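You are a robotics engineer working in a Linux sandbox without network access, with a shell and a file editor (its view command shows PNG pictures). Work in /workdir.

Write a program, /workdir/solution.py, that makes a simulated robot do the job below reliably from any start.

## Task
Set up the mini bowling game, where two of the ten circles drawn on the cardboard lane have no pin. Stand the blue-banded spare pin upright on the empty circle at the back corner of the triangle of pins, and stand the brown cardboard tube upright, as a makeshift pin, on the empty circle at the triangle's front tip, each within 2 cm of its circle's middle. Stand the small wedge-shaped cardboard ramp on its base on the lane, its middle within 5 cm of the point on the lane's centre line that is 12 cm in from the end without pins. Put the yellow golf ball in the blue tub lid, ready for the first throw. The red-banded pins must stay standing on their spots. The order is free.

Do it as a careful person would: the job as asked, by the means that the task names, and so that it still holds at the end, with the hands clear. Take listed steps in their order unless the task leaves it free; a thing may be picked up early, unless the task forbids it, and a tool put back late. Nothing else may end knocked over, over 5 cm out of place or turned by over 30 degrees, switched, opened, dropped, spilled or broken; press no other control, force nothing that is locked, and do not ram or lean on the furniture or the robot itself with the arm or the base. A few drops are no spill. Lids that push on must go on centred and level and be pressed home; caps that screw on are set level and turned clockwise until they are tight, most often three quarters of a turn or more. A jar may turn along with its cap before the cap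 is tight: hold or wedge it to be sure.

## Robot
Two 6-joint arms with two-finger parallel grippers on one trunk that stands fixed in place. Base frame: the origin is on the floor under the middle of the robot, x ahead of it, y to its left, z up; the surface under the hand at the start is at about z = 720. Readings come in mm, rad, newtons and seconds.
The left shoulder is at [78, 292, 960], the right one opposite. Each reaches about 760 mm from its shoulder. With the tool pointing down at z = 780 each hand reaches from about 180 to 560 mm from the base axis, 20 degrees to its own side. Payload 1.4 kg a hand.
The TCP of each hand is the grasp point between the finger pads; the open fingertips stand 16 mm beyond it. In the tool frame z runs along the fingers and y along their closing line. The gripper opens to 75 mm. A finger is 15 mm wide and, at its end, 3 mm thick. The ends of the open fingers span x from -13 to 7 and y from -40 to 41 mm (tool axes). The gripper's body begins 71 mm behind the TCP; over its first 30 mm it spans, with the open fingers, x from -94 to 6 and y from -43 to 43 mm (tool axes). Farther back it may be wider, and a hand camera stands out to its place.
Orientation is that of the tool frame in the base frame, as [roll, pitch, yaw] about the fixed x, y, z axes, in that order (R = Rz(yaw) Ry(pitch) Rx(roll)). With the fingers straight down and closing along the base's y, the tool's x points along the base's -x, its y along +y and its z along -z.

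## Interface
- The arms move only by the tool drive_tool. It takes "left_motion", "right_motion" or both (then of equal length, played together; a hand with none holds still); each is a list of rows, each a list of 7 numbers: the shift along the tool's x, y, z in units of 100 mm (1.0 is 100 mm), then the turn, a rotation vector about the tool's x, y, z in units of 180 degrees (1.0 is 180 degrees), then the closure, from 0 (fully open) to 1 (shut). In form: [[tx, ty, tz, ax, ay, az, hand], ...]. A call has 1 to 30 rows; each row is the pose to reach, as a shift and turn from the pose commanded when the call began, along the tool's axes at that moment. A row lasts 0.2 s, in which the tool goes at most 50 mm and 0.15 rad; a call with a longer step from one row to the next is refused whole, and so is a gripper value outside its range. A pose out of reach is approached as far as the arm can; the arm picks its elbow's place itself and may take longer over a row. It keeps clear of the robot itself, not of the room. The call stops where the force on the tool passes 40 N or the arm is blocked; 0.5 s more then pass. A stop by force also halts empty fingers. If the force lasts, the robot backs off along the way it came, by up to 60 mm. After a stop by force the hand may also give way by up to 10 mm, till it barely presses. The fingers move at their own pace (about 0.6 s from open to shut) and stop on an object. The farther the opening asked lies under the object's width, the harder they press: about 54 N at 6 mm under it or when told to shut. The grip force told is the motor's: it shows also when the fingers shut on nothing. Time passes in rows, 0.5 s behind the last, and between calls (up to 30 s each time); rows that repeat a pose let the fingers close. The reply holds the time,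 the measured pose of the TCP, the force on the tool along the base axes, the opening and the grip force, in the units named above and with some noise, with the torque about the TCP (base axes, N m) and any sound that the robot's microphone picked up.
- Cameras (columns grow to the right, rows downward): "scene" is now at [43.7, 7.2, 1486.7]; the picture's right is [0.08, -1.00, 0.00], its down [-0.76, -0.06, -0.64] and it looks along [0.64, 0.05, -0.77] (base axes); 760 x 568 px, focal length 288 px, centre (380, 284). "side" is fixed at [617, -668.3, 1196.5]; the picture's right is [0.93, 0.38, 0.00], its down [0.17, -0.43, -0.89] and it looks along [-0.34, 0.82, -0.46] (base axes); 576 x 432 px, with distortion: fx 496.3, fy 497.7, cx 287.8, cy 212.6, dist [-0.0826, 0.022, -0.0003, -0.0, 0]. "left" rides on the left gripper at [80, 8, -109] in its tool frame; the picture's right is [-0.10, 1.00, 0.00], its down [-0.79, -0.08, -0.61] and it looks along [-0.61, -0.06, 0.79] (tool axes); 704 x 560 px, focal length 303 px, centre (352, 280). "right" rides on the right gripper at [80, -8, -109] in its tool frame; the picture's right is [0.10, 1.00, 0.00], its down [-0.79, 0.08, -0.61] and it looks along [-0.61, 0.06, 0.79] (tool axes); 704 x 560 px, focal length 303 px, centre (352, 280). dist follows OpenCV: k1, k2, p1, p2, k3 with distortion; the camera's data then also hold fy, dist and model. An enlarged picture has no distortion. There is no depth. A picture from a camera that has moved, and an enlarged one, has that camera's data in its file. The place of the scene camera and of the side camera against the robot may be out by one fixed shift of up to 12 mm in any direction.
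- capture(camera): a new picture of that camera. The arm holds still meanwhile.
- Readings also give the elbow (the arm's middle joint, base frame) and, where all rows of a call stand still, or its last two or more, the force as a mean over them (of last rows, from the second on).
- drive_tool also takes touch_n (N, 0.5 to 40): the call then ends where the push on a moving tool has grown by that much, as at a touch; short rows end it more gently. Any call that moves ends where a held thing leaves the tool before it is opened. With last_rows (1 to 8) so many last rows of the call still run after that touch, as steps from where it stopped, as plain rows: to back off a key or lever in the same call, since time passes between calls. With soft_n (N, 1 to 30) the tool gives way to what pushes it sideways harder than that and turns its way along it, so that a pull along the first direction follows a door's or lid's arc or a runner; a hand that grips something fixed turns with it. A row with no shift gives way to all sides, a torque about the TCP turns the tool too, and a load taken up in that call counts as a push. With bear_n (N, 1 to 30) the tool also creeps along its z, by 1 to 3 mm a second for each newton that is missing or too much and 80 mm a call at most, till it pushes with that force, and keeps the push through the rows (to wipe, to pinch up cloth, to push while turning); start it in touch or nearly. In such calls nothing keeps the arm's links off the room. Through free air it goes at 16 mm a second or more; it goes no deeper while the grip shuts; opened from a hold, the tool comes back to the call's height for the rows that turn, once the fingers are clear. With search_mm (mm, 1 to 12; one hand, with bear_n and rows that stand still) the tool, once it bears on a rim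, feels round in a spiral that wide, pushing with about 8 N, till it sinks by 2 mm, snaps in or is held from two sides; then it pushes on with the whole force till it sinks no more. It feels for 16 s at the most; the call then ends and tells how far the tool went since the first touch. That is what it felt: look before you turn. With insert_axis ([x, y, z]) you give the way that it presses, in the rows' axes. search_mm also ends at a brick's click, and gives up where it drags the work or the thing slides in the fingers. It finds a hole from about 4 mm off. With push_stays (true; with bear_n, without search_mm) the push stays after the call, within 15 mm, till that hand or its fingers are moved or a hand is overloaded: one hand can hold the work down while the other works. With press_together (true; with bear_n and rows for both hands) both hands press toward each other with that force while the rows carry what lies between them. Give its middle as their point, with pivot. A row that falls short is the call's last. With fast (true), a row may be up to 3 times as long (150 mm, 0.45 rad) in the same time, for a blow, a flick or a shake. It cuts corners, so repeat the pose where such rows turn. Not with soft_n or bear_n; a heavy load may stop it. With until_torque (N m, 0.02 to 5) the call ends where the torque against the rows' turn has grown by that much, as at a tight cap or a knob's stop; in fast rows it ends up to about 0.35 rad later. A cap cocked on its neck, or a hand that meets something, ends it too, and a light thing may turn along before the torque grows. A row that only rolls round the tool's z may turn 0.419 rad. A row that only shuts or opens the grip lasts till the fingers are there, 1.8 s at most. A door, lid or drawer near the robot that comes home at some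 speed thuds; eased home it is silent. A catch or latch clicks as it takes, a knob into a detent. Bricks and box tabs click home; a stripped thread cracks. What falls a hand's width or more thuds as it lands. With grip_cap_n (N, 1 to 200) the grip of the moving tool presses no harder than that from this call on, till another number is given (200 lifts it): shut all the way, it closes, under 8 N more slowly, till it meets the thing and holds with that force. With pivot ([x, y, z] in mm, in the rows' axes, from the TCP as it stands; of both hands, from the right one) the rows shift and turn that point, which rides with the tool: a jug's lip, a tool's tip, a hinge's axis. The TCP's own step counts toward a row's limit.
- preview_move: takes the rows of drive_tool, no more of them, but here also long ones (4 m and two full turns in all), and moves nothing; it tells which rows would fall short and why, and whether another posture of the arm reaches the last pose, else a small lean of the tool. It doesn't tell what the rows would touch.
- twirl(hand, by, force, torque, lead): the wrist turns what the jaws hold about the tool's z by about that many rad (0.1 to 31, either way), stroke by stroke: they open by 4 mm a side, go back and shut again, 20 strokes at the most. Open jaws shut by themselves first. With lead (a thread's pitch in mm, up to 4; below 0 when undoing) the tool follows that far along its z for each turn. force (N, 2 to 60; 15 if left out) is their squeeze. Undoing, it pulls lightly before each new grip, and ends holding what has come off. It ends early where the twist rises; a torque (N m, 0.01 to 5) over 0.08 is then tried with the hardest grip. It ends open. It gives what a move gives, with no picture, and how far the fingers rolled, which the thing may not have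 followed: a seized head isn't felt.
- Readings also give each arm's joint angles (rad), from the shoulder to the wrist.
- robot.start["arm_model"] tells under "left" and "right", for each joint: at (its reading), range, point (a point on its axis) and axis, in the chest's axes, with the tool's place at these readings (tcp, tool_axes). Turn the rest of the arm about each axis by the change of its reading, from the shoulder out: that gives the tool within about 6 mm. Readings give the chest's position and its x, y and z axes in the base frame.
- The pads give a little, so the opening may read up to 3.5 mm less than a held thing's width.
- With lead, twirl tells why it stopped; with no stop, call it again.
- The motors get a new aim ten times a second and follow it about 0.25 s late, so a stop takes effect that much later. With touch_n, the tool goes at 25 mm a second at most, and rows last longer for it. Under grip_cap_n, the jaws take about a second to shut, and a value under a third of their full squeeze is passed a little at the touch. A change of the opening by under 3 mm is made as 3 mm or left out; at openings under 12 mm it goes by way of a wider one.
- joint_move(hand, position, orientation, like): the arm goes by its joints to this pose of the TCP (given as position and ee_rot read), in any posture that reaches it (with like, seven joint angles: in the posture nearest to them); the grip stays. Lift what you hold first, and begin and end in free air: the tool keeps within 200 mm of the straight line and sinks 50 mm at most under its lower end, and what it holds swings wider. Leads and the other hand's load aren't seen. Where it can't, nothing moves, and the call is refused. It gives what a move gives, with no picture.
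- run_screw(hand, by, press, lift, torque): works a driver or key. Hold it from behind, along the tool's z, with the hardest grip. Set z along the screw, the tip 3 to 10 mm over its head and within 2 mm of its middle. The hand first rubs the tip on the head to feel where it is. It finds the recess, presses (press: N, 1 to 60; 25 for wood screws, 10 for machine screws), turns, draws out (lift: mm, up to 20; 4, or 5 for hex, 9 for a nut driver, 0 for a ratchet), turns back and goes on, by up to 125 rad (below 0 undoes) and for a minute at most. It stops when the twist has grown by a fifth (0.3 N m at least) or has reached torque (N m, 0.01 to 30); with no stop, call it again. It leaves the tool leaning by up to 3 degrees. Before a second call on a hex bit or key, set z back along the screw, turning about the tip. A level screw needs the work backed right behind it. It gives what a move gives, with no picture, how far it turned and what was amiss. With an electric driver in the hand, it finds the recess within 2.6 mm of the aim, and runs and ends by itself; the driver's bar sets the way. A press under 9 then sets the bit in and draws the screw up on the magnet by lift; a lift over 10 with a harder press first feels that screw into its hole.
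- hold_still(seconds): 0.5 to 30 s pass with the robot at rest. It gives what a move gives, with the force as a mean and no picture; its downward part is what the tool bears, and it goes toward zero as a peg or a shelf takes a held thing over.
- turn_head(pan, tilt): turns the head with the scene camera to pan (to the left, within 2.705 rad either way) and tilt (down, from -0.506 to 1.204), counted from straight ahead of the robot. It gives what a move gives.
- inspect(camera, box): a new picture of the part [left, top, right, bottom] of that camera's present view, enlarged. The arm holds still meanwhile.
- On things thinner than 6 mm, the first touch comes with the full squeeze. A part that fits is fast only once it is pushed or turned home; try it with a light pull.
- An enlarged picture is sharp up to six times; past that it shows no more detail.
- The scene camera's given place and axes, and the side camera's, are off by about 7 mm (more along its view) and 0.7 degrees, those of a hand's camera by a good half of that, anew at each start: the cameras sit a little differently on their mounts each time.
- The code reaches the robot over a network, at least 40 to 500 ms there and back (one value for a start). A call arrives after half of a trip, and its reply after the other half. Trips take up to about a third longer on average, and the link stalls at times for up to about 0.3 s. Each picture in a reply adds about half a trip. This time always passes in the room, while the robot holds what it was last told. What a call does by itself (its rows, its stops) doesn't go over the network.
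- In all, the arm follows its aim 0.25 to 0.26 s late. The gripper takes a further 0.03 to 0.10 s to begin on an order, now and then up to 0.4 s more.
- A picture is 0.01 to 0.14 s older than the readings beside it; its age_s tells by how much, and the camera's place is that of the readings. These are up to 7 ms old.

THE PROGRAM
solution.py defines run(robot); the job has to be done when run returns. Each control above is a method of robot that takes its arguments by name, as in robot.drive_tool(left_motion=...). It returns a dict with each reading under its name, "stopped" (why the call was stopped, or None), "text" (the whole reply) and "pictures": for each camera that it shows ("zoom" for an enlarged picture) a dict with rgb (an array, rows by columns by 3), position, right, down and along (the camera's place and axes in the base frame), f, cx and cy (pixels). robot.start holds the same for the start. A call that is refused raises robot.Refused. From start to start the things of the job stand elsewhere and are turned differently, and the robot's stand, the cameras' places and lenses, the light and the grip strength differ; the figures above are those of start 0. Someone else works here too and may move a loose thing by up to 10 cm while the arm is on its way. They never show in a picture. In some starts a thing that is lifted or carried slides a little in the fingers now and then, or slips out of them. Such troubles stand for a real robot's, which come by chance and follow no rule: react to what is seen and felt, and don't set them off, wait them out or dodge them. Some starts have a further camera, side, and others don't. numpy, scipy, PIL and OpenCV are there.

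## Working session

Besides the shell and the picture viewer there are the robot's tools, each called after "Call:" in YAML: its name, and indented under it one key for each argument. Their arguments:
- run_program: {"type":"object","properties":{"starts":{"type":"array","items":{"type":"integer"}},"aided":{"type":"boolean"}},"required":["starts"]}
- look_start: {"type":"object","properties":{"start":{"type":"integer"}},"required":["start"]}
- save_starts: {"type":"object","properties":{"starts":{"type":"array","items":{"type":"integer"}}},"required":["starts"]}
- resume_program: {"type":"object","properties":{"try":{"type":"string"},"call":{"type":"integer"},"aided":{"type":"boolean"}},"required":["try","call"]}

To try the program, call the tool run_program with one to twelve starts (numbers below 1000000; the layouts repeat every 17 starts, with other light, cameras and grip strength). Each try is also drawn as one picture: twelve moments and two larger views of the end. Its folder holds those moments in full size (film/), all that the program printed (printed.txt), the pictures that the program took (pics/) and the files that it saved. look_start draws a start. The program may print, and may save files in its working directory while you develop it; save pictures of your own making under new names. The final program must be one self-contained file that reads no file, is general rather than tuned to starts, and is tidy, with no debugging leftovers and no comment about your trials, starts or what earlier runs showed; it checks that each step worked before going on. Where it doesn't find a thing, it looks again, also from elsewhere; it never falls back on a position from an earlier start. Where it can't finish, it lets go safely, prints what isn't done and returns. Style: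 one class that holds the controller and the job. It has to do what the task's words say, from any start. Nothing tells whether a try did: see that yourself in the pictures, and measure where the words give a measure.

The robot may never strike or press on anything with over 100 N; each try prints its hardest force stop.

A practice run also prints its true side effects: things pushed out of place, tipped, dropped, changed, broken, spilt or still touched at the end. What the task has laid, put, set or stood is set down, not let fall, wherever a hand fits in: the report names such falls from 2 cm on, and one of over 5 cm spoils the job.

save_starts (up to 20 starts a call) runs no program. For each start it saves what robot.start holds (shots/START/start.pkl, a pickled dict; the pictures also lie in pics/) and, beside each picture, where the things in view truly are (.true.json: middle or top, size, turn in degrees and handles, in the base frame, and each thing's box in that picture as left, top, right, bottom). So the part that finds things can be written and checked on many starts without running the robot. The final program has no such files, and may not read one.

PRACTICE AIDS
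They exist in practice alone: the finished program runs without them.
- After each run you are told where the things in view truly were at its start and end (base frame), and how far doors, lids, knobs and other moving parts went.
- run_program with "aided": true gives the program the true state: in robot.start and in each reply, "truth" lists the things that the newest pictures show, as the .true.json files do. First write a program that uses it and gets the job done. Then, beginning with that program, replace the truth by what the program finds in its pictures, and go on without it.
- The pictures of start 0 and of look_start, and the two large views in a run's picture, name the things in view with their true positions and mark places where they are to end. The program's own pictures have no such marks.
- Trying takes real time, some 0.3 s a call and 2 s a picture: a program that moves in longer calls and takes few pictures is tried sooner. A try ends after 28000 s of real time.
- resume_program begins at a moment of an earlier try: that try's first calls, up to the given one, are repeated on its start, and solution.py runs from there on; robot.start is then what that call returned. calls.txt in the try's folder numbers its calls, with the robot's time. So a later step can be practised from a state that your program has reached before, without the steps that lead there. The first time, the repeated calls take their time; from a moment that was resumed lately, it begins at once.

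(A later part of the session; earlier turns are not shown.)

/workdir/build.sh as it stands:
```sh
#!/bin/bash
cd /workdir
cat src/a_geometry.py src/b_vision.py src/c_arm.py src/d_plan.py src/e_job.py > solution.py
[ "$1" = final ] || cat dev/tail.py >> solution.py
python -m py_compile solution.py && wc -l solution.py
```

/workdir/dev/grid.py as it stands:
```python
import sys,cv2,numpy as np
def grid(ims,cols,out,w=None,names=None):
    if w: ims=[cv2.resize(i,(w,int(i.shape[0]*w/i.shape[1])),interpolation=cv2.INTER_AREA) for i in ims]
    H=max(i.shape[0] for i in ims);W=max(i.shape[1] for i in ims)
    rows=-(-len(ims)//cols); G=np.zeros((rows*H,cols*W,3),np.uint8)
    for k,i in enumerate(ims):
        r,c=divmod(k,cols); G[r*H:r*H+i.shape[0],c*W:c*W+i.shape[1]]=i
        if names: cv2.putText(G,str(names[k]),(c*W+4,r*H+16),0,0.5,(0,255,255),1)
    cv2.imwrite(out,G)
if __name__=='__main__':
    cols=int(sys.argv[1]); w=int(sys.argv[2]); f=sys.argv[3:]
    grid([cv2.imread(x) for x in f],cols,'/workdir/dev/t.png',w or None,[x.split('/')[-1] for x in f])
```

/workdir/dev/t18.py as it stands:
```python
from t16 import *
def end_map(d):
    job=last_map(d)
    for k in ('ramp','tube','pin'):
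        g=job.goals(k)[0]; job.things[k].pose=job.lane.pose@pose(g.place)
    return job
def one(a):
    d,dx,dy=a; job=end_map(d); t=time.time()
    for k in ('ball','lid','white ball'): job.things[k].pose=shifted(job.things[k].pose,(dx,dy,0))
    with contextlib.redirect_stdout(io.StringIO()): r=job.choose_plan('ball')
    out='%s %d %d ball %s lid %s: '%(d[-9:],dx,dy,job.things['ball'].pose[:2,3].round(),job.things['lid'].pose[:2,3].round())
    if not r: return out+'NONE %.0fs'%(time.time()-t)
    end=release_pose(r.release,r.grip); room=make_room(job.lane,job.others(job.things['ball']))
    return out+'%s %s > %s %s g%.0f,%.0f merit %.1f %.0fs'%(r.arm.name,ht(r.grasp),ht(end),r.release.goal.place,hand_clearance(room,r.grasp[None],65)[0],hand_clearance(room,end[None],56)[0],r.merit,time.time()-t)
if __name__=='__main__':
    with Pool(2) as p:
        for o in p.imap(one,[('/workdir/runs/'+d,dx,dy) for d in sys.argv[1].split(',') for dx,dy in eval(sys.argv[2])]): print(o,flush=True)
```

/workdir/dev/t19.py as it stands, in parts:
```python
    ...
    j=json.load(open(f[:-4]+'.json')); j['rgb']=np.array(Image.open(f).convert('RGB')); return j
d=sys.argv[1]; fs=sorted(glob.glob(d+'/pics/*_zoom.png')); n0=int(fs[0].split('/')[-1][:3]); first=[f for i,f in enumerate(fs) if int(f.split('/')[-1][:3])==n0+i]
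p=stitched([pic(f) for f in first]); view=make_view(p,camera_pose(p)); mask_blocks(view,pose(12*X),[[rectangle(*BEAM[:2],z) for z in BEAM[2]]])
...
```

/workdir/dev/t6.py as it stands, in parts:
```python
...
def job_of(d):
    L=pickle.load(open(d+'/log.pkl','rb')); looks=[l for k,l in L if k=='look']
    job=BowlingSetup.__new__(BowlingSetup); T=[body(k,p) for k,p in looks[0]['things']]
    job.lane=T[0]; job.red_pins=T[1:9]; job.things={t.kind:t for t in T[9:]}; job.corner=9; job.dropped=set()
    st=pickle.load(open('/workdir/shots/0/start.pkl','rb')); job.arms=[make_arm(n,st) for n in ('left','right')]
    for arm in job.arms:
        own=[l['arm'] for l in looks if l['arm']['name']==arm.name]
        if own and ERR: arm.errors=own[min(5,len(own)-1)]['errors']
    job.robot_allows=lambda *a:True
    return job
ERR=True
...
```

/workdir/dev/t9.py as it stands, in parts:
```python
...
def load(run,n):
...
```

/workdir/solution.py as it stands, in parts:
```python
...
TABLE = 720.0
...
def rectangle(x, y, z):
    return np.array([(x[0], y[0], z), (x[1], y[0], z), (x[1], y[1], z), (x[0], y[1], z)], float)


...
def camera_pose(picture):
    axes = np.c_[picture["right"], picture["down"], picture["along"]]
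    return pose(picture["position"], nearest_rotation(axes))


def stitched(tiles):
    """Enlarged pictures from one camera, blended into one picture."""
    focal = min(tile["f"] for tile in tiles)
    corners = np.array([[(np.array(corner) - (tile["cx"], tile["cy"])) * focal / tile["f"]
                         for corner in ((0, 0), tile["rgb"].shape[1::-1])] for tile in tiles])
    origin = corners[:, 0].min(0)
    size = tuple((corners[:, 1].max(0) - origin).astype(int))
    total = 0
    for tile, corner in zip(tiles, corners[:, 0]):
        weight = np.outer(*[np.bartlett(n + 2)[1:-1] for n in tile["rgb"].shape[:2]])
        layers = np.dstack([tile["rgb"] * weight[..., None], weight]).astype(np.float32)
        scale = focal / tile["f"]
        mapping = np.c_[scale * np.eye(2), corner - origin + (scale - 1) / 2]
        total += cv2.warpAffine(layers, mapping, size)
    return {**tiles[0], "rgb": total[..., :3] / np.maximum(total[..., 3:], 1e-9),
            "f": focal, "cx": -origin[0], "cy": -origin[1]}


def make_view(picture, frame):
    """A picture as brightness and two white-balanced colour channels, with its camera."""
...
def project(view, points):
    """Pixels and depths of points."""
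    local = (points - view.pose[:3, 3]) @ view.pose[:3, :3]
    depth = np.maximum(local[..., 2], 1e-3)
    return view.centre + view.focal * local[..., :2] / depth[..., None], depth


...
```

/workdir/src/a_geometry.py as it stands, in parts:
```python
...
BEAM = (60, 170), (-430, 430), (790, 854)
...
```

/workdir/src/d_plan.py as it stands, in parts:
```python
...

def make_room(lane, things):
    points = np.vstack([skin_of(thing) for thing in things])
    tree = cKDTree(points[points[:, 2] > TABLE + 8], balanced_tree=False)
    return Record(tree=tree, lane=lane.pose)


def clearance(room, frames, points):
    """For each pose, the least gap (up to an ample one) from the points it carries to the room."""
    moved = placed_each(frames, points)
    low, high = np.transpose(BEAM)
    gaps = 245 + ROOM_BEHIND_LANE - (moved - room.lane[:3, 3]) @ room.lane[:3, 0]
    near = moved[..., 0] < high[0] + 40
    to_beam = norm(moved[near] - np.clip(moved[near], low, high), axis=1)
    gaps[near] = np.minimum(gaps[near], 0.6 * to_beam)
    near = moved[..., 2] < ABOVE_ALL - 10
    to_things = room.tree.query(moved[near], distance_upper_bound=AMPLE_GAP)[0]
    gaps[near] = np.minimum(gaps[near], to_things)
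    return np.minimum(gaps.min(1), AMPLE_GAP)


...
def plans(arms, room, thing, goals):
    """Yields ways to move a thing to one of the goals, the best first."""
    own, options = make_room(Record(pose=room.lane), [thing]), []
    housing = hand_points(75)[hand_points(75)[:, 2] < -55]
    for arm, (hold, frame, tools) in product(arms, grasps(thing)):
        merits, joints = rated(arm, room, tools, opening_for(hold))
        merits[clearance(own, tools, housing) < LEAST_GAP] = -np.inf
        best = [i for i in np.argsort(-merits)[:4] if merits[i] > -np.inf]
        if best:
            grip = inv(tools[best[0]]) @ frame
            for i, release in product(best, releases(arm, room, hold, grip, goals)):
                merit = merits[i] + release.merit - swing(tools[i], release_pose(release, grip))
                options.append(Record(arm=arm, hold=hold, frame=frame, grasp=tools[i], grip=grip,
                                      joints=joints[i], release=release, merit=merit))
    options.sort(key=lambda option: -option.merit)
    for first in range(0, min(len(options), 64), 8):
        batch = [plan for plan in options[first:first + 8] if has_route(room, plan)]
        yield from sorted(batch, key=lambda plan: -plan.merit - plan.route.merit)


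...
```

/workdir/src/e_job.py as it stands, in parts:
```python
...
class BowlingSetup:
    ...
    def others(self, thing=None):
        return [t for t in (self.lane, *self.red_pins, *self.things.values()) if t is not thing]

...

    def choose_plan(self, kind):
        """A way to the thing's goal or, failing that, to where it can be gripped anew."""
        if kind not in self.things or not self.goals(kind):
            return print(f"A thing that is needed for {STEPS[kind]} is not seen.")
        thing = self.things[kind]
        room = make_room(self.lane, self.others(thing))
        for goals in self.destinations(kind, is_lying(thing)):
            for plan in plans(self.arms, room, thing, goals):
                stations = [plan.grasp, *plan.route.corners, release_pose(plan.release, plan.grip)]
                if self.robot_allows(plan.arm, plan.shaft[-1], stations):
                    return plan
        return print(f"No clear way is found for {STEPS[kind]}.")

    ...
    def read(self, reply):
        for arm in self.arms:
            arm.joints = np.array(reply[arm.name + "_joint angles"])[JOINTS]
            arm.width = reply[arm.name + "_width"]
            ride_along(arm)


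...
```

```bash
cd /workdir && python - <<'E'
import sys
sys.path.insert(0,'dev'); from sub import sub
sub('src/d_plan.py',[
("""def make_room(lane, things):
    points""","""def make_room(things, lane_pose, beam_corners):
    points"""),
("    return Record(tree=tree, lane=lane.pose)","    return Record(tree=tree, lane=lane_pose, beam=beam_corners)"),
("    low, high = np.transpose(BEAM)\n","    low, high = room.beam\n"),
("make_room(Record(pose=room.lane), [thing]), []","make_room([thing], room.lane, room.beam), []"),
])
sub('src/e_job.py',[
("""    def choose_plan(self, kind):""","""    def room_around(self, thing):
        \"\"\"What is in a thing's way; the arms' errors tell where the beam lies on the map.\"\"\"
        shifts = [arm.errors[:3] for arm in self.arms if arm.located] or [np.zeros(3)]
        return make_room(self.others(thing), self.lane.pose, np.transpose(BEAM) + np.mean(shifts, 0))

    def choose_plan(self, kind):"""),
("""        room = make_room(self.lane, self.others(thing))
        for goals in self.destinations""","""        room = self.room_around(thing)
        for goals in self.destinations"""),
("""        room = make_room(self.lane, self.others(thing))
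        for goals in filter""","""        room = self.room_around(thing)
        for goals in filter"""),
])
sub('src/e_job.py',[("""        return make_room(self.others(thing), self.lane.pose, np.transpose(BEAM) + np.mean(shifts, 0))
""","""        beam = np.transpose(BEAM) + np.mean(shifts, axis=0)
        return make_room(self.others(thing), self.lane.pose, beam)
""")])
import re
for f in ('t6','t16','t17','t18','t10','faults'):
    s=open('dev/%s.py'%f).read()
    s=re.sub(r"make_room\((job|self)\.lane, ?\1\.others\(((?:[^()]|\([^()]*\))*)\)\)",r"\1.room_around(\2)",s)
    s=s.replace("if own and ERR: arm.errors=own[min(5,len(own)-1)]['errors']","if own and ERR: arm.errors=own[min(5,len(own)-1)]['errors']; arm.located=True")
    open('dev/%s.py'%f,'w').write(s)
E
grep -n make_room src/*.py dev/t6.py dev/t1[0678].py dev/faults.py | cut -c1-120; cd dev; export OMP_NUM_THREADS=1 OPENBLAS_NUM_THREADS=1; timeout 550 python t18.py 018_start2011,016_start1025,016_start1023,018_start2008 '[(0,0),(-10,0),(-15,0),(-20,0),(-25,0),(-30,0)]'
```

```text
src/d_plan.py:20:def make_room(things, lane_pose, beam_corners):
src/d_plan.py:188:    own, options = make_room([thing], room.lane, room.beam), []
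src/e_job.py:301:        return make_room(self.others(thing), self.lane.pose, beam)
dev/t10.py:11:    room=make_room(lane,job.others(t))
start2011 0 0 ball [215.  85.] lid [ 244. -146.]: right h-10 t-35 > h30 t-35 [0. 0. 3.] g20,12 merit 30.4 9s
start2011 -10 0 ball [205.  85.] lid [ 234. -146.]: right h-10 t-35 > h30 t-35 [0. 0. 3.] g17,12 merit 29.5 11s
start2011 -15 0 ball [200.  85.] lid [ 229. -146.]: right h-10 t-35 > h40 t-35 [0. 0. 3.] g15,12 merit 29.1 11s
start2011 -20 0 ball [195.  85.] lid [ 224. -146.]: left h0 t-35 > h-50 t-35 [ 80. 260.   0.] g15,24 merit 31.3 25s
start2011 -25 0 ball [190.  85.] lid [ 219. -146.]: NONE 11s
start2011 -30 0 ball [185.  85.] lid [ 214. -146.]: NONE 13s
start1025 0 0 ball [214.  81.] lid [ 243. -150.]: right h-10 t-35 > h30 t-35 [0. 0. 3.] g21,12 merit 30.6 8s
start1025 -10 0 ball [204.  81.] lid [ 233. -150.]: right h-10 t-35 > h30 t-35 [0. 0. 3.] g17,12 merit 29.6 10s
start1025 -15 0 ball [199.  81.] lid [ 228. -150.]: right h-10 t-35 > h40 t-35 [0. 0. 3.] g15,12 merit 29.2 10s
start1025 -20 0 ball [194.  81.] lid [ 223. -150.]: left h0 t-35 > h-50 t-35 [ 80. 260.   0.] g15,24 merit 31.4 18s
start1025 -25 0 ball [189.  81.] lid [ 218. -150.]: NONE 10s
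start1025 -30 0 ball [184.  81.] lid [ 213. -150.]: NONE 9s
start1023 0 0 ball [211. 123.] lid [233. -93.]: left h0 t-35 > h20 t-35 [0. 0. 3.] g23,12 merit 30.9 8s
start1023 -10 0 ball [201. 123.] lid [223. -93.]: left h0 t-35 > h10 t-35 [0. 0. 3.] g20,12 merit 30.4 10s
start1023 -15 0 ball [196. 123.] lid [218. -93.]: left h0 t-35 > h10 t-35 [0. 0. 3.] g18,12 merit 30.0 10s
start1023 -20 0 ball [191. 123.] lid [213. -93.]: left h0 t-35 > h10 t-35 [0. 0. 3.] g17,12 merit 29.5 9s
start1023 -25 0 ball [186. 123.] lid [208. -93.]: left h0 t-35 > h-50 t-35 [ 80. 260.   0.] g15,24 merit 31.5 19s
start1023 -30 0 ball [181. 123.] lid [203. -93.]: NONE 9s
start2008 0 0 ball [393.  62.] lid [239. -89.]: right h140 t-22 > h40 t-22 [0. 0. 3.] g24,14 merit 33.1 18s
start2008 -10 0 ball [383.  62.] lid [229. -89.]: right h140 t-22 > h0 t-22 [0. 0. 3.] g24,12 merit 30.1 25s
start2008 -15 0 ball [378.  62.] lid [224. -89.]: left h-90 t-22 > h0 t-22 [0. 0. 3.] g24,11 merit 29.8 21s
start2008 -20 0 ball [373.  62.] lid [219. -89.]: left h-90 t-22 > h0 t-22 [0. 0. 3.] g24,10 merit 28.4 41s
start2008 -25 0 ball [368.  62.] lid [214. -89.]: left h-90 t-22 > h0 t-22 [15.  0.  3.] g24,12 merit 26.8 48s
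start2008 -30 0 ball [363.  62.] lid [209. -89.]: right h-70 t-35 > h10 t-35 [0. 0. 3.] g18,12 merit 26.4 39s
```

```bash
cd /workdir && ./build.sh final; awk 'length>100' solution.py | wc -l
```

```text
1634 solution.py
0
```

Call:
run_program:
  starts: [282885,207957,971548,858206,438985,182911,853975,893199,85242,159704,693533,693014]

```text
start 282885: the program ran to its end; ended at 525 s after 288 calls; force stops 0; side effects: none; picture: runs/022_start282885/film.png
truly, at the start (base frame, mm): blue-banded spare pin middle [361.0, 267.0, 762.0], turned 65.0 degrees; cardboard tube middle [343.0, 185.0, 770.0], turned -25.0 degrees; front pin spot top [563.0, 180.0, 723.0], turned 90.0 degrees; small trial ramp middle [399.0, 15.0, 770.0], turned 82.0 degrees; head of the lane top [563.0, -13.0, 723.0], turned 90.0 degrees; golf ball middle [213.0, 89.0, 741.0], turned -173.0 degrees; blue tub lid top [243.0, -144.0, 724.0], turned -87.0 degrees; tub lid middle [243.0, -144.0, 729.0], turned -87.0 degrees; bowling pin middle [518.0, 258.0, 766.0], turned -70.0 degrees; bowling pin middle [540.0, 297.0, 766.0], turned 50.0 degrees; golf ball middle [270.0, -250.0, 741.0], turned 90.0 degrees; bowling pin middle [540.0, 219.0, 766.0], turned 170.0 degrees; bowling pin middle [563.0, 258.0, 766.0], turned -110.0 degrees; bowling pin middle [585.0, 297.0, 766.0], turned 10.0 degrees; bowling pin middle [585.0, 219.0, 766.0], turned 130.0 degrees; bowling pin middle [608.0, 258.0, 766.0], turned -150.0 degrees
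truly, at the end (base frame, mm): blue-banded spare pin middle [498.0, 301.0, 766.0], turned 54.0 degrees; cardboard tube middle [562.0, 174.0, 773.0], turned -64.0 degrees; front pin spot top [563.0, 180.0, 723.0], turned 90.0 degrees; small trial ramp middle [562.0, -6.0, 774.0], turned 80.0 degrees; head of the lane top [563.0, -13.0, 723.0], turned 90.0 degrees; golf ball middle [240.0, -144.0, 745.0], turned -153.0 degrees; blue tub lid top [243.0, -144.0, 724.0], turned -87.0 degrees; golf ball middle [270.0, -250.0, 741.0], turned 90.0 degrees; tub lid middle [243.0, -144.0, 729.0], turned -87.0 degrees; bowling pin middle [518.0, 258.0, 766.0], turned -70.0 degrees; bowling pin middle [540.0, 297.0, 766.0], turned 50.0 degrees; bowling pin middle [540.0, 219.0, 766.0], turned 170.0 degrees; bowling pin middle [563.0, 258.0, 766.0], turned -110.0 degrees; bowling pin middle [585.0, 297.0, 766.0], turned 10.0 degrees
The bowling game is set up.

start 207957: the program ran to its end; ended at 418 s after 187 calls; force stops 0; side effects: none; picture: runs/022_start207957/film.png
truly, at the start (base frame, mm): blue-banded spare pin middle [429.0, 324.0, 762.0], turned 146.0 degrees; cardboard tube middle [448.0, 246.0, 770.0], turned 48.0 degrees; front pin spot top [663.0, 230.0, 723.0], turned 90.0 degrees; small trial ramp middle [506.0, -103.0, 770.0], turned -94.0 degrees; head of the lane top [663.0, 37.0, 723.0], turned 90.0 degrees; golf ball middle [316.0, 192.0, 741.0], turned 87.0 degrees; blue tub lid top [344.0, -26.0, 724.0], turned 103.0 degrees; tub lid middle [344.0, -26.0, 729.0], turned 103.0 degrees; golf ball middle [370.0, -200.0, 741.0], turned 90.0 degrees; bowling pin middle [618.0, 308.0, 766.0], turned -70.0 degrees; bowling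 pin middle [640.0, 269.0, 766.0], turned 170.0 degrees; bowling pin middle [640.0, 347.0, 766.0], turned 50.0 degrees; bowling pin middle [663.0, 308.0, 766.0], turned -110.0 degrees; tapered cardboard offcut middle [641.0, -114.0, 722.0], turned 170.0 degrees; bowling lane middle [663.0, 170.0, 772.0], turned 90.0 degrees; bowling pin middle [685.0, 269.0, 766.0], turned 130.0 degrees
truly, at the end (base frame, mm): blue-banded spare pin middle [597.0, 352.0, 766.0], turned 144.0 degrees; cardboard tube middle [665.0, 222.0, 773.0], turned 51.0 degrees; front pin spot top [663.0, 230.0, 723.0], turned 90.0 degrees; small trial ramp middle [663.0, 45.0, 774.0], turned -70.0 degrees; head of the lane top [663.0, 37.0, 723.0], turned 90.0 degrees; golf ball middle [343.0, -25.0, 745.0], turned 87.0 degrees; blue tub lid top [344.0, -26.0, 724.0], turned 103.0 degrees; golf ball middle [370.0, -200.0, 741.0], turned 90.0 degrees; tub lid middle [344.0, -26.0, 729.0], turned 103.0 degrees
The bowling game is set up.

start 971548: the program ran to its end; ended at 473 s after 210 calls; force stops 0; side effects: none; picture: runs/022_start971548/film.png
truly, at the start (base frame, mm): blue-banded spare pin middle [335.0, 274.0, 762.0], turned 107.0 degrees; cardboard tube middle [316.0, 151.0, 770.0], turned 134.0 degrees; front pin spot top [563.0, 180.0, 723.0], turned 90.0 degrees; small trial ramp middle [404.0, -173.0, 770.0], turned 91.0 degrees; head of the lane top [563.0, -13.0, 723.0], turned 90.0 degrees; golf ball middle [231.0, 134.0, 741.0], turned 167.0 degrees; blue tub lid top [247.0, -132.0, 724.0], turned -114.0 degrees; tub lid middle [247.0, -132.0, 729.0], turned -114.0 degrees; golf ball middle [270.0, -250.0, 741.0], turned 90.0 degrees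; tapered cardboard offcut middle [541.0, -165.0, 722.0], turned 170.0 degrees; bowling pin middle [518.0, 258.0, 766.0], turned -70.0 degrees; bowling pin middle [540.0, 219.0, 766.0], turned 170.0 degrees; bowling lane middle [563.0, 120.0, 772.0], turned 90.0 degrees; bowling pin middle [541.0, 297.0, 766.0], turned 50.0 degrees; bowling pin middle [563.0, 258.0, 766.0], turned -110.0 degrees; bowling pin middle [586.0, 219.0, 766.0], turned 130.0 degrees
truly, at the end (base frame, mm): blue-banded spare pin middle [500.0, 299.0, 766.0], turned 118.0 degrees; cardboard tube middle [560.0, 171.0, 773.0], turned 104.0 degrees; front pin spot top [563.0, 180.0, 723.0], turned 90.0 degrees; small trial ramp middle [566.0, -3.0, 774.0], turned 80.0 degrees; head of the lane top [563.0, -13.0, 723.0], turned 90.0 degrees; golf ball middle [249.0, -133.0, 745.0], turned -124.0 degrees; blue tub lid top [247.0, -132.0, 724.0], turned -114.0 degrees; golf ball middle [270.0, -250.0, 741.0], turned 90.0 degrees; tub lid middle [247.0, -132.0, 729.0], turned -114.0 degrees; bowling pin middle [518.0, 258.0, 766.0], turned -70.0 degrees; bowling pin middle [541.0, 297.0, 766.0], turned 50.0 degrees; bowling pin middle [541.0, 219.0, 766.0], turned 170.0 degrees; bowling pin middle [563.0, 258.0, 766.0], turned -110.0 degrees
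While standing the ramp on the head of the lane: the hand camera's picture does not match the map
The bowling game is set up.

start 858206: the program ran to its end; ended at 363 s after 185 calls; force stops 0; side effects: none; picture: runs/022_start858206/film.png
truly, at the start (base frame, mm): blue-banded spare pin middle [327.0, 322.0, 762.0], turned 169.0 degrees; cardboard tube middle [311.0, 218.0, 770.0], turned 58.0 degrees; front pin spot top [563.0, 230.0, 723.0], turned 90.0 degrees; small trial ramp middle [380.0, -30.0, 770.0], turned 90.0 degrees; head of the lane top [563.0, 37.0, 723.0], turned 90.0 degrees; golf ball middle [356.0, 143.0, 741.0], turned 54.0 degrees; blue tub lid top [257.0, -64.0, 724.0], turned 65.0 degrees; tub lid middle [257.0, -64.0, 729.0], turned 65.0 degrees; golf ball middle [270.0, -200.0, 741.0], turned 90.0 degrees; tapered cardboard offcut middle [541.0, -114.0, 722.0], turned 170.0 degrees; bowling pin middle [518.0, 308.0, 766.0], turned -70.0 degrees; bowling pin middle [540.0, 269.0, 766.0], turned 170.0 degrees; bowling pin middle [540.0, 347.0, 766.0], turned 50.0 degrees; bowling pin middle [563.0, 308.0, 766.0], turned -110.0 degrees; bowling pin middle [585.0, 269.0, 766.0], turned 130.0 degrees; bowling lane middle [563.0, 170.0, 772.0], turned 90.0 degrees
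truly, at the end (base frame, mm): blue-banded spare pin middle [497.0, 352.0, 766.0], turned 169.0 degrees; cardboard tube middle [562.0, 220.0, 773.0], turned 28.0 degrees; front pin spot top [563.0, 230.0, 723.0], turned 90.0 degrees; small trial ramp middle [566.0, 49.0, 774.0], turned 80.0 degrees; head of the lane top [563.0, 37.0, 723.0], turned 90.0 degrees; golf ball middle [256.0, -62.0, 745.0], turned 25.0 degrees; blue tub lid top [257.0, -64.0, 724.0], turned 65.0 degrees; golf ball middle [270.0, -200.0, 741.0], turned 90.0 degrees; tub lid middle [257.0, -64.0, 729.0], turned 65.0 degrees; bowling pin middle [518.0, 308.0, 766.0], turned -70.0 degrees; bowling pin middle [540.0, 347.0, 766.0], turned 50.0 degrees; bowling pin middle [540.0, 269.0, 766.0], turned 170.0 degrees; bowling pin middle [563.0, 308.0, 766.0], turned -110.0 degrees
The bowling game is set up.

start 438985: the program ran to its end; ended at 369 s after 188 calls; force stops 0; side effects: none; picture: runs/022_start438985/film.png
truly, at the start (base frame, mm): blue-banded spare pin middle [374.0, 327.0, 762.0], turned 171.0 degrees; left corner spot top [546.0, 347.0, 723.0], turned 90.0 degrees; cardboard tube middle [393.0, 224.0, 770.0], turned 19.0 degrees; front pin spot top [613.0, 230.0, 723.0], turned 90.0 degrees; small trial ramp middle [429.0, -58.0, 770.0], turned 93.0 degrees; head of the lane top [613.0, 37.0, 723.0], turned 90.0 degrees; golf ball middle [329.0, 109.0, 741.0], turned 166.0 degrees; blue tub lid top [299.0, -17.0, 724.0], turned 152.0 degrees; tub lid middle [299.0, -17.0, 729.0], turned 152.0 degrees; bowling pin middle [568.0, 308.0, 766.0], turned -70.0 degrees; golf ball middle [320.0, -200.0, 741.0], turned 90.0 degrees; bowling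 pin middle [591.0, 347.0, 766.0], turned 50.0 degrees; bowling pin middle [590.0, 269.0, 766.0], turned 170.0 degrees; bowling pin middle [613.0, 308.0, 766.0], turned -110.0 degrees; bowling pin middle [636.0, 347.0, 766.0], turned 10.0 degrees; bowling pin middle [636.0, 269.0, 766.0], turned 130.0 degrees
truly, at the end (base frame, mm): blue-banded spare pin middle [547.0, 352.0, 766.0], turned 164.0 degrees; left corner spot top [546.0, 347.0, 723.0], turned 90.0 degrees; cardboard tube middle [614.0, 222.0, 773.0], turned 28.0 degrees; front pin spot top [613.0, 230.0, 723.0], turned 90.0 degrees; small trial ramp middle [614.0, 46.0, 774.0], turned 69.0 degrees; head of the lane top [613.0, 37.0, 723.0], turned 90.0 degrees; golf ball middle [299.0, -16.0, 745.0], turned 167.0 degrees; blue tub lid top [299.0, -17.0, 724.0], turned 152.0 degrees; golf ball middle [320.0, -200.0, 741.0], turned 90.0 degrees; tub lid middle [299.0, -17.0, 729.0], turned 152.0 degrees; bowling pin middle [568.0, 308.0, 766.0], turned -70.0 degrees
The bowling game is set up.

start 182911: the program ran to its end; ended at 387 s after 185 calls; force stops 0; side effects: none; picture: runs/022_start182911/film.png
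truly, at the start (base frame, mm): blue-banded spare pin middle [375.0, 246.0, 762.0], turned -89.0 degrees; cardboard tube middle [376.0, 187.0, 770.0], turned 93.0 degrees; front pin spot top [613.0, 180.0, 723.0], turned 90.0 degrees; small trial ramp middle [453.0, -7.0, 770.0], turned 87.0 degrees; head of the lane top [613.0, -13.0, 723.0], turned 90.0 degrees; golf ball middle [253.0, 99.0, 741.0], turned -14.0 degrees; blue tub lid top [285.0, -55.0, 724.0], turned -138.0 degrees; tub lid middle [285.0, -55.0, 729.0], turned -138.0 degrees; golf ball middle [320.0, -250.0, 741.0], turned 90.0 degrees; bowling pin middle [568.0, 258.0, 766.0], turned -70.0 degrees; bowling pin middle [591.0, 297.0, 766.0], turned 50.0 degrees; tapered cardboard offcut middle [591.0, -165.0, 722.0], turned 170.0 degrees; bowling pin middle [590.0, 219.0, 766.0], turned 170.0 degrees; bowling pin middle [613.0, 258.0, 766.0], turned -110.0 degrees; bowling pin middle [636.0, 297.0, 766.0], turned 10.0 degrees; bowling pin middle [636.0, 219.0, 766.0], turned 130.0 degrees
truly, at the end (base frame, mm): blue-banded spare pin middle [546.0, 302.0, 766.0], turned -89.0 degrees; cardboard tube middle [614.0, 172.0, 773.0], turned 123.0 degrees; front pin spot top [613.0, 180.0, 723.0], turned 90.0 degrees; small trial ramp middle [614.0, -5.0, 774.0], turned 80.0 degrees; head of the lane top [613.0, -13.0, 723.0], turned 90.0 degrees; golf ball middle [284.0, -55.0, 745.0], turned -14.0 degrees; blue tub lid top [285.0, -55.0, 724.0], turned -138.0 degrees; golf ball middle [320.0, -250.0, 741.0], turned 90.0 degrees; tub lid middle [285.0, -55.0, 729.0], turned -138.0 degrees
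The bowling game is set up.

start 853975: the program ran to its end; ended at 410 s after 190 calls; force stops 0; side effects: none; picture: runs/022_start853975/film.png
truly, at the start (base frame, mm): blue-banded spare pin middle [385.0, 273.0, 762.0], turned 165.0 degrees; cardboard tube middle [392.0, 185.0, 770.0], turned 15.0 degrees; front pin spot top [613.0, 180.0, 723.0], turned 90.0 degrees; small trial ramp middle [430.0, -80.0, 770.0], turned 90.0 degrees; head of the lane top [613.0, -13.0, 723.0], turned 90.0 degrees; golf ball middle [314.0, 148.0, 741.0], turned 32.0 degrees; blue tub lid top [319.0, -10.0, 724.0], turned 75.0 degrees; tub lid middle [319.0, -10.0, 729.0], turned 75.0 degrees; golf ball middle [320.0, -250.0, 741.0], turned 90.0 degrees; bowling pin middle [568.0, 258.0, 766.0], turned -70.0 degrees; bowling pin middle [591.0, 297.0, 766.0], turned 50.0 degrees; bowling pin middle [590.0, 219.0, 766.0], turned 170.0 degrees; bowling pin middle [613.0, 258.0, 766.0], turned -110.0 degrees; bowling pin middle [636.0, 297.0, 766.0], turned 10.0 degrees; bowling pin middle [636.0, 219.0, 766.0], turned 130.0 degrees; tapered cardboard offcut middle [591.0, -165.0, 722.0], turned 170.0 degrees
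truly, at the end (base frame, mm): blue-banded spare pin middle [548.0, 301.0, 766.0], turned 154.0 degrees; cardboard tube middle [614.0, 168.0, 773.0], turned -35.0 degrees; front pin spot top [613.0, 180.0, 723.0], turned 90.0 degrees; small trial ramp middle [618.0, -3.0, 774.0], turned 59.0 degrees; head of the lane top [613.0, -13.0, 723.0], turned 90.0 degrees; golf ball middle [317.0, -9.0, 745.0], turned 32.0 degrees; blue tub lid top [319.0, -10.0, 724.0], turned 75.0 degrees; golf ball middle [320.0, -250.0, 741.0], turned 90.0 degrees; bowling pin middle [568.0, 258.0, 766.0], turned -70.0 degrees; tub lid middle [319.0, -10.0, 729.0], turned 75.0 degrees
The bowling game is set up.

start 893199: the program ran to its end; ended at 492 s after 225 calls; force stops 0; side effects: none; picture: runs/022_start893199/film.png
truly, at the start (base frame, mm): blue-banded spare pin middle [345.0, 248.0, 762.0], turned -106.0 degrees; cardboard tube middle [354.0, 154.0, 770.0], turned 109.0 degrees; front pin spot top [563.0, 180.0, 723.0], turned 90.0 degrees; small trial ramp middle [395.0, -109.0, 770.0], turned -98.0 degrees; head of the lane top [563.0, -13.0, 723.0], turned 90.0 degrees; golf ball middle [377.0, 67.0, 741.0], turned 140.0 degrees; blue tub lid top [225.0, -84.0, 724.0], turned 88.0 degrees; bowling pin middle [518.0, 258.0, 766.0], turned -70.0 degrees; bowling pin middle [540.0, 297.0, 766.0], turned 50.0 degrees; bowling pin middle [540.0, 219.0, 766.0], turned 170.0 degrees; tub lid middle [225.0, -84.0, 729.0], turned 88.0 degrees; bowling pin middle [563.0, 258.0, 766.0], turned -110.0 degrees; bowling pin middle [585.0, 297.0, 766.0], turned 10.0 degrees; bowling pin middle [585.0, 219.0, 766.0], turned 130.0 degrees; golf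 ball middle [270.0, -250.0, 741.0], turned 90.0 degrees; bowling lane middle [563.0, 120.0, 772.0], turned 90.0 degrees
truly, at the end (base frame, mm): blue-banded spare pin middle [496.0, 301.0, 766.0], turned -107.0 degrees; cardboard tube middle [562.0, 171.0, 773.0], turned 59.0 degrees; front pin spot top [563.0, 180.0, 723.0], turned 90.0 degrees; small trial ramp middle [565.0, -4.0, 774.0], turned -70.0 degrees; head of the lane top [563.0, -13.0, 723.0], turned 90.0 degrees; golf ball middle [226.0, -82.0, 745.0], turned 30.0 degrees; blue tub lid top [225.0, -84.0, 724.0], turned 88.0 degrees; golf ball middle [270.0, -250.0, 741.0], turned 90.0 degrees; tub lid middle [225.0, -84.0, 729.0], turned 88.0 degrees; bowling pin middle [518.0, 258.0, 766.0], turned -70.0 degrees; bowling pin middle [540.0, 297.0, 766.0], turned 50.0 degrees; bowling pin middle [540.0, 219.0, 766.0], turned 170.0 degrees; bowling pin middle [563.0, 258.0, 766.0], turned -110.0 degrees
While standing the ramp on the head of the lane: the hand camera's picture does not match the map
The bowling game is set up.

start 85242: the program ran to its end; ended at 457 s after 185 calls; force stops 0; side effects: none; picture: runs/022_start85242/film.png
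truly, at the start (base frame, mm): blue-banded spare pin middle [378.0, 255.0, 762.0], turned 88.0 degrees; cardboard tube middle [387.0, 194.0, 770.0], turned -65.0 degrees; front pin spot top [613.0, 180.0, 723.0], turned 90.0 degrees; small trial ramp middle [439.0, -52.0, 770.0], turned 81.0 degrees; head of the lane top [613.0, -13.0, 723.0], turned 90.0 degrees; golf ball middle [311.0, 115.0, 741.0], turned 69.0 degrees; blue tub lid top [283.0, -112.0, 724.0], turned -94.0 degrees; tub lid middle [283.0, -112.0, 729.0], turned -94.0 degrees; golf ball middle [320.0, -250.0, 741.0], turned 90.0 degrees; bowling pin middle [568.0, 258.0, 766.0], turned -70.0 degrees; bowling pin middle [590.0, 297.0, 766.0], turned 50.0 degrees; bowling pin middle [590.0, 219.0, 766.0], turned 170.0 degrees; bowling pin middle [613.0, 258.0, 766.0], turned -110.0 degrees; bowling pin middle [635.0, 297.0, 766.0], turned 10.0 degrees; bowling pin middle [635.0, 219.0, 766.0], turned 130.0 degrees; bowling pin middle [658.0, 258.0, 766.0], turned -150.0 degrees
truly, at the end (base frame, mm): blue-banded spare pin middle [548.0, 300.0, 766.0], turned 79.0 degrees; cardboard tube middle [612.0, 172.0, 773.0], turned -45.0 degrees; front pin spot top [613.0, 180.0, 723.0], turned 90.0 degrees; small trial ramp middle [614.0, -6.0, 774.0], turned 69.0 degrees; head of the lane top [613.0, -13.0, 723.0], turned 90.0 degrees; golf ball middle [282.0, -109.0, 745.0], turned 68.0 degrees; blue tub lid top [283.0, -112.0, 724.0], turned -94.0 degrees; golf ball middle [320.0, -250.0, 741.0], turned 90.0 degrees; tub lid middle [283.0, -112.0, 729.0], turned -94.0 degrees
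The bowling game is set up.

start 159704: the program ran to its end; ended at 433 s after 202 calls; force stops 0; side effects: none; picture: runs/022_start159704/film.png
truly, at the start (base frame, mm): blue-banded spare pin middle [368.0, 258.0, 762.0], turned 167.0 degrees; left corner spot top [545.0, 297.0, 723.0], turned 90.0 degrees; cardboard tube middle [372.0, 168.0, 770.0], turned -66.0 degrees; front pin spot top [613.0, 180.0, 723.0], turned 90.0 degrees; small trial ramp middle [430.0, -80.0, 770.0], turned 90.0 degrees; head of the lane top [613.0, -13.0, 723.0], turned 90.0 degrees; golf ball middle [393.0, 83.0, 741.0], turned 73.0 degrees; blue tub lid top [303.0, -79.0, 724.0], turned 17.0 degrees; tub lid middle [303.0, -79.0, 729.0], turned 17.0 degrees; golf ball middle [320.0, -250.0, 741.0], turned 90.0 degrees; bowling pin middle [568.0, 258.0, 766.0], turned -70.0 degrees; bowling pin middle [590.0, 219.0, 766.0], turned 170.0 degrees; bowling pin middle [590.0, 297.0, 766.0], turned 50.0 degrees; bowling pin middle [613.0, 258.0, 766.0], turned -110.0 degrees; bowling pin middle [635.0, 219.0, 766.0], turned 130.0 degrees; bowling lane middle [613.0, 120.0, 772.0], turned 90.0 degrees
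truly, at the end (base frame, mm): blue-banded spare pin middle [546.0, 298.0, 766.0], turned 166.0 degrees; left corner spot top [545.0, 297.0, 723.0], turned 90.0 degrees; cardboard tube middle [613.0, 172.0, 773.0], turned -49.0 degrees; front pin spot top [613.0, 180.0, 723.0], turned 90.0 degrees; small trial ramp middle [612.0, -5.0, 774.0], turned 70.0 degrees; head of the lane top [613.0, -13.0, 723.0], turned 90.0 degrees; golf ball middle [301.0, -78.0, 745.0], turned 73.0 degrees; blue tub lid top [303.0, -79.0, 724.0], turned 17.0 degrees; golf ball middle [320.0, -250.0, 741.0], turned 90.0 degrees; tub lid middle [303.0, -79.0, 729.0], turned 17.0 degrees
While standing the ramp on the head of the lane: the ramp is no longer where it was
The bowling game is set up.

start 693533: the program ran to its end; ended at 436 s after 188 calls; force stops 0; side effects: none; picture: runs/022_start693533/film.png
truly, at the start (base frame, mm): blue-banded spare pin middle [367.0, 243.0, 762.0], turned 81.0 degrees; left corner spot top [545.0, 297.0, 723.0], turned 90.0 degrees; cardboard tube middle [364.0, 159.0, 770.0], turned 15.0 degrees; front pin spot top [613.0, 180.0, 723.0], turned 90.0 degrees; small trial ramp middle [447.0, -70.0, 770.0], turned -86.0 degrees; head of the lane top [613.0, -13.0, 723.0], turned 90.0 degrees; golf ball middle [355.0, 42.0, 741.0], turned 90.0 degrees; blue tub lid top [338.0, -148.0, 724.0], turned -4.0 degrees; tub lid middle [338.0, -148.0, 729.0], turned -4.0 degrees; golf ball middle [320.0, -250.0, 741.0], turned 90.0 degrees; bowling pin middle [568.0, 258.0, 766.0], turned -70.0 degrees; bowling pin middle [590.0, 219.0, 766.0], turned 170.0 degrees; bowling pin middle [590.0, 297.0, 766.0], turned 50.0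 degrees; bowling pin middle [613.0, 258.0, 766.0], turned -110.0 degrees; bowling lane middle [613.0, 120.0, 772.0], turned 90.0 degrees; bowling pin middle [635.0, 219.0, 766.0], turned 130.0 degrees
truly, at the end (base frame, mm): blue-banded spare pin middle [546.0, 302.0, 766.0], turned 82.0 degrees; left corner spot top [545.0, 297.0, 723.0], turned 90.0 degrees; cardboard tube middle [613.0, 172.0, 773.0], turned 34.0 degrees; front pin spot top [613.0, 180.0, 723.0], turned 90.0 degrees; small trial ramp middle [613.0, -3.0, 774.0], turned -70.0 degrees; head of the lane top [613.0, -13.0, 723.0], turned 90.0 degrees; golf ball middle [341.0, -147.0, 745.0], turned 89.0 degrees; blue tub lid top [338.0, -148.0, 724.0], turned -4.0 degrees; golf ball middle [320.0, -250.0, 741.0], turned 90.0 degrees; tub lid middle [338.0, -148.0, 729.0], turned -4.0 degrees
The bowling game is set up.

start 693014: the program ran to its end; ended at 437 s after 179 calls; force stops 0; side effects: none; picture: runs/022_start693014/film.png
truly, at the start (base frame, mm): blue-banded spare pin middle [311.0, 319.0, 762.0], turned 23.0 degrees; cardboard tube middle [317.0, 209.0, 770.0], turned -40.0 degrees; front pin spot top [563.0, 230.0, 723.0], turned 90.0 degrees; small trial ramp middle [380.0, -91.0, 770.0], turned 108.0 degrees; head of the lane top [563.0, 37.0, 723.0], turned 90.0 degrees; golf ball middle [230.0, 141.0, 741.0], turned -66.0 degrees; blue tub lid top [233.0, -57.0, 724.0], turned 1.0 degrees; tub lid middle [233.0, -57.0, 729.0], turned 1.0 degrees; bowling pin middle [518.0, 308.0, 766.0], turned -70.0 degrees; golf ball middle [270.0, -200.0, 741.0], turned 90.0 degrees; bowling pin middle [541.0, 347.0, 766.0], turned 50.0 degrees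; bowling pin middle [540.0, 269.0, 766.0], turned 170.0 degrees; bowling pin middle [563.0, 308.0, 766.0], turned -110.0 degrees; bowling pin middle [586.0, 347.0, 766.0], turned 10.0 degrees; bowling pin middle [586.0, 269.0, 766.0], turned 130.0 degrees; bowling pin middle [608.0, 308.0, 766.0], turned -150.0 degrees
truly, at the end (base frame, mm): blue-banded spare pin middle [494.0, 352.0, 766.0], turned 32.0 degrees; cardboard tube middle [564.0, 222.0, 773.0], turned -71.0 degrees; front pin spot top [563.0, 230.0, 723.0], turned 90.0 degrees; small trial ramp middle [565.0, 43.0, 774.0], turned 89.0 degrees; head of the lane top [563.0, 37.0, 723.0], turned 90.0 degrees; golf ball middle [231.0, -57.0, 745.0], turned -65.0 degrees; blue tub lid top [233.0, -57.0, 724.0], turned 1.0 degrees; golf ball middle [270.0, -200.0, 741.0], turned 90.0 degrees; tub lid middle [233.0, -57.0, 729.0], turned 1.0 degrees; bowling pin middle [518.0, 308.0, 766.0], turned -70.0 degrees; bowling pin middle [541.0, 347.0, 766.0], turned 50.0 degrees; bowling pin middle [541.0, 269.0, 766.0], turned 170.0 degrees
The bowling game is set up.
```

```bash
cd /workdir && python - <<'E'
import glob,cv2,json,numpy as np
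tiles=[]
for d in sorted(glob.glob('runs/022_*')):
    import sys; sys.path.insert(0,'dev')
    fs=sorted(glob.glob(d+'/pics/*_scene.png')); n=int(fs[-1].split('/')[-1][:3])
    zs=[f for f in sorted(glob.glob(d+'/pics/*_zoom.png')) if int(f.split('/')[-1][:3])>n]
    if 'stitched' not in globals(): exec(open('solution.py').read())
    ps=[]
    for f in zs:
        j=json.load(open(f[:-4]+'.json')); j['rgb']=cv2.imread(f); ps.append(j)
    p=stitched(ps); v=make_view(p,camera_pose(p)); px=project(v,np.vstack([rectangle((190,770),(-230,430),TABLE+z) for z in (0,60)]))[0]
    lo=np.maximum(px.min(0),0).astype(int); hi=px.max(0).astype(int)
    im=cv2.resize(p['rgb'][lo[1]:hi[1],lo[0]:hi[0]].astype(np.uint8),(440,330),interpolation=cv2.INTER_AREA)
    cv2.putText(im,d.split('start')[1],(4,16),0,0.55,(0,255,255),1); tiles.append(im)
cv2.imwrite('dev/t_a.png',np.vstack([np.hstack(tiles[i:i+4]) for i in (0,4,8)]))
fs=[]
for s in ('971548','893199'): fs+=[f for f in sorted(glob.glob('runs/022_start%s/pics/*.png'%s)) if f.endswith(('left.png','right.png')) and '000_' not in f][:2]
print(' '.join(fs)); open('dev/fs.txt','w').write(' '.join(fs))
E
python dev/grid.py 4 400 $(cat dev/fs.txt); cp solution.py dev/solution_022.py
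```

```text
runs/022_start971548/pics/015_right.png runs/022_start971548/pics/020_right.png runs/022_start893199/pics/038_left.png runs/022_start893199/pics/044_left.png
```

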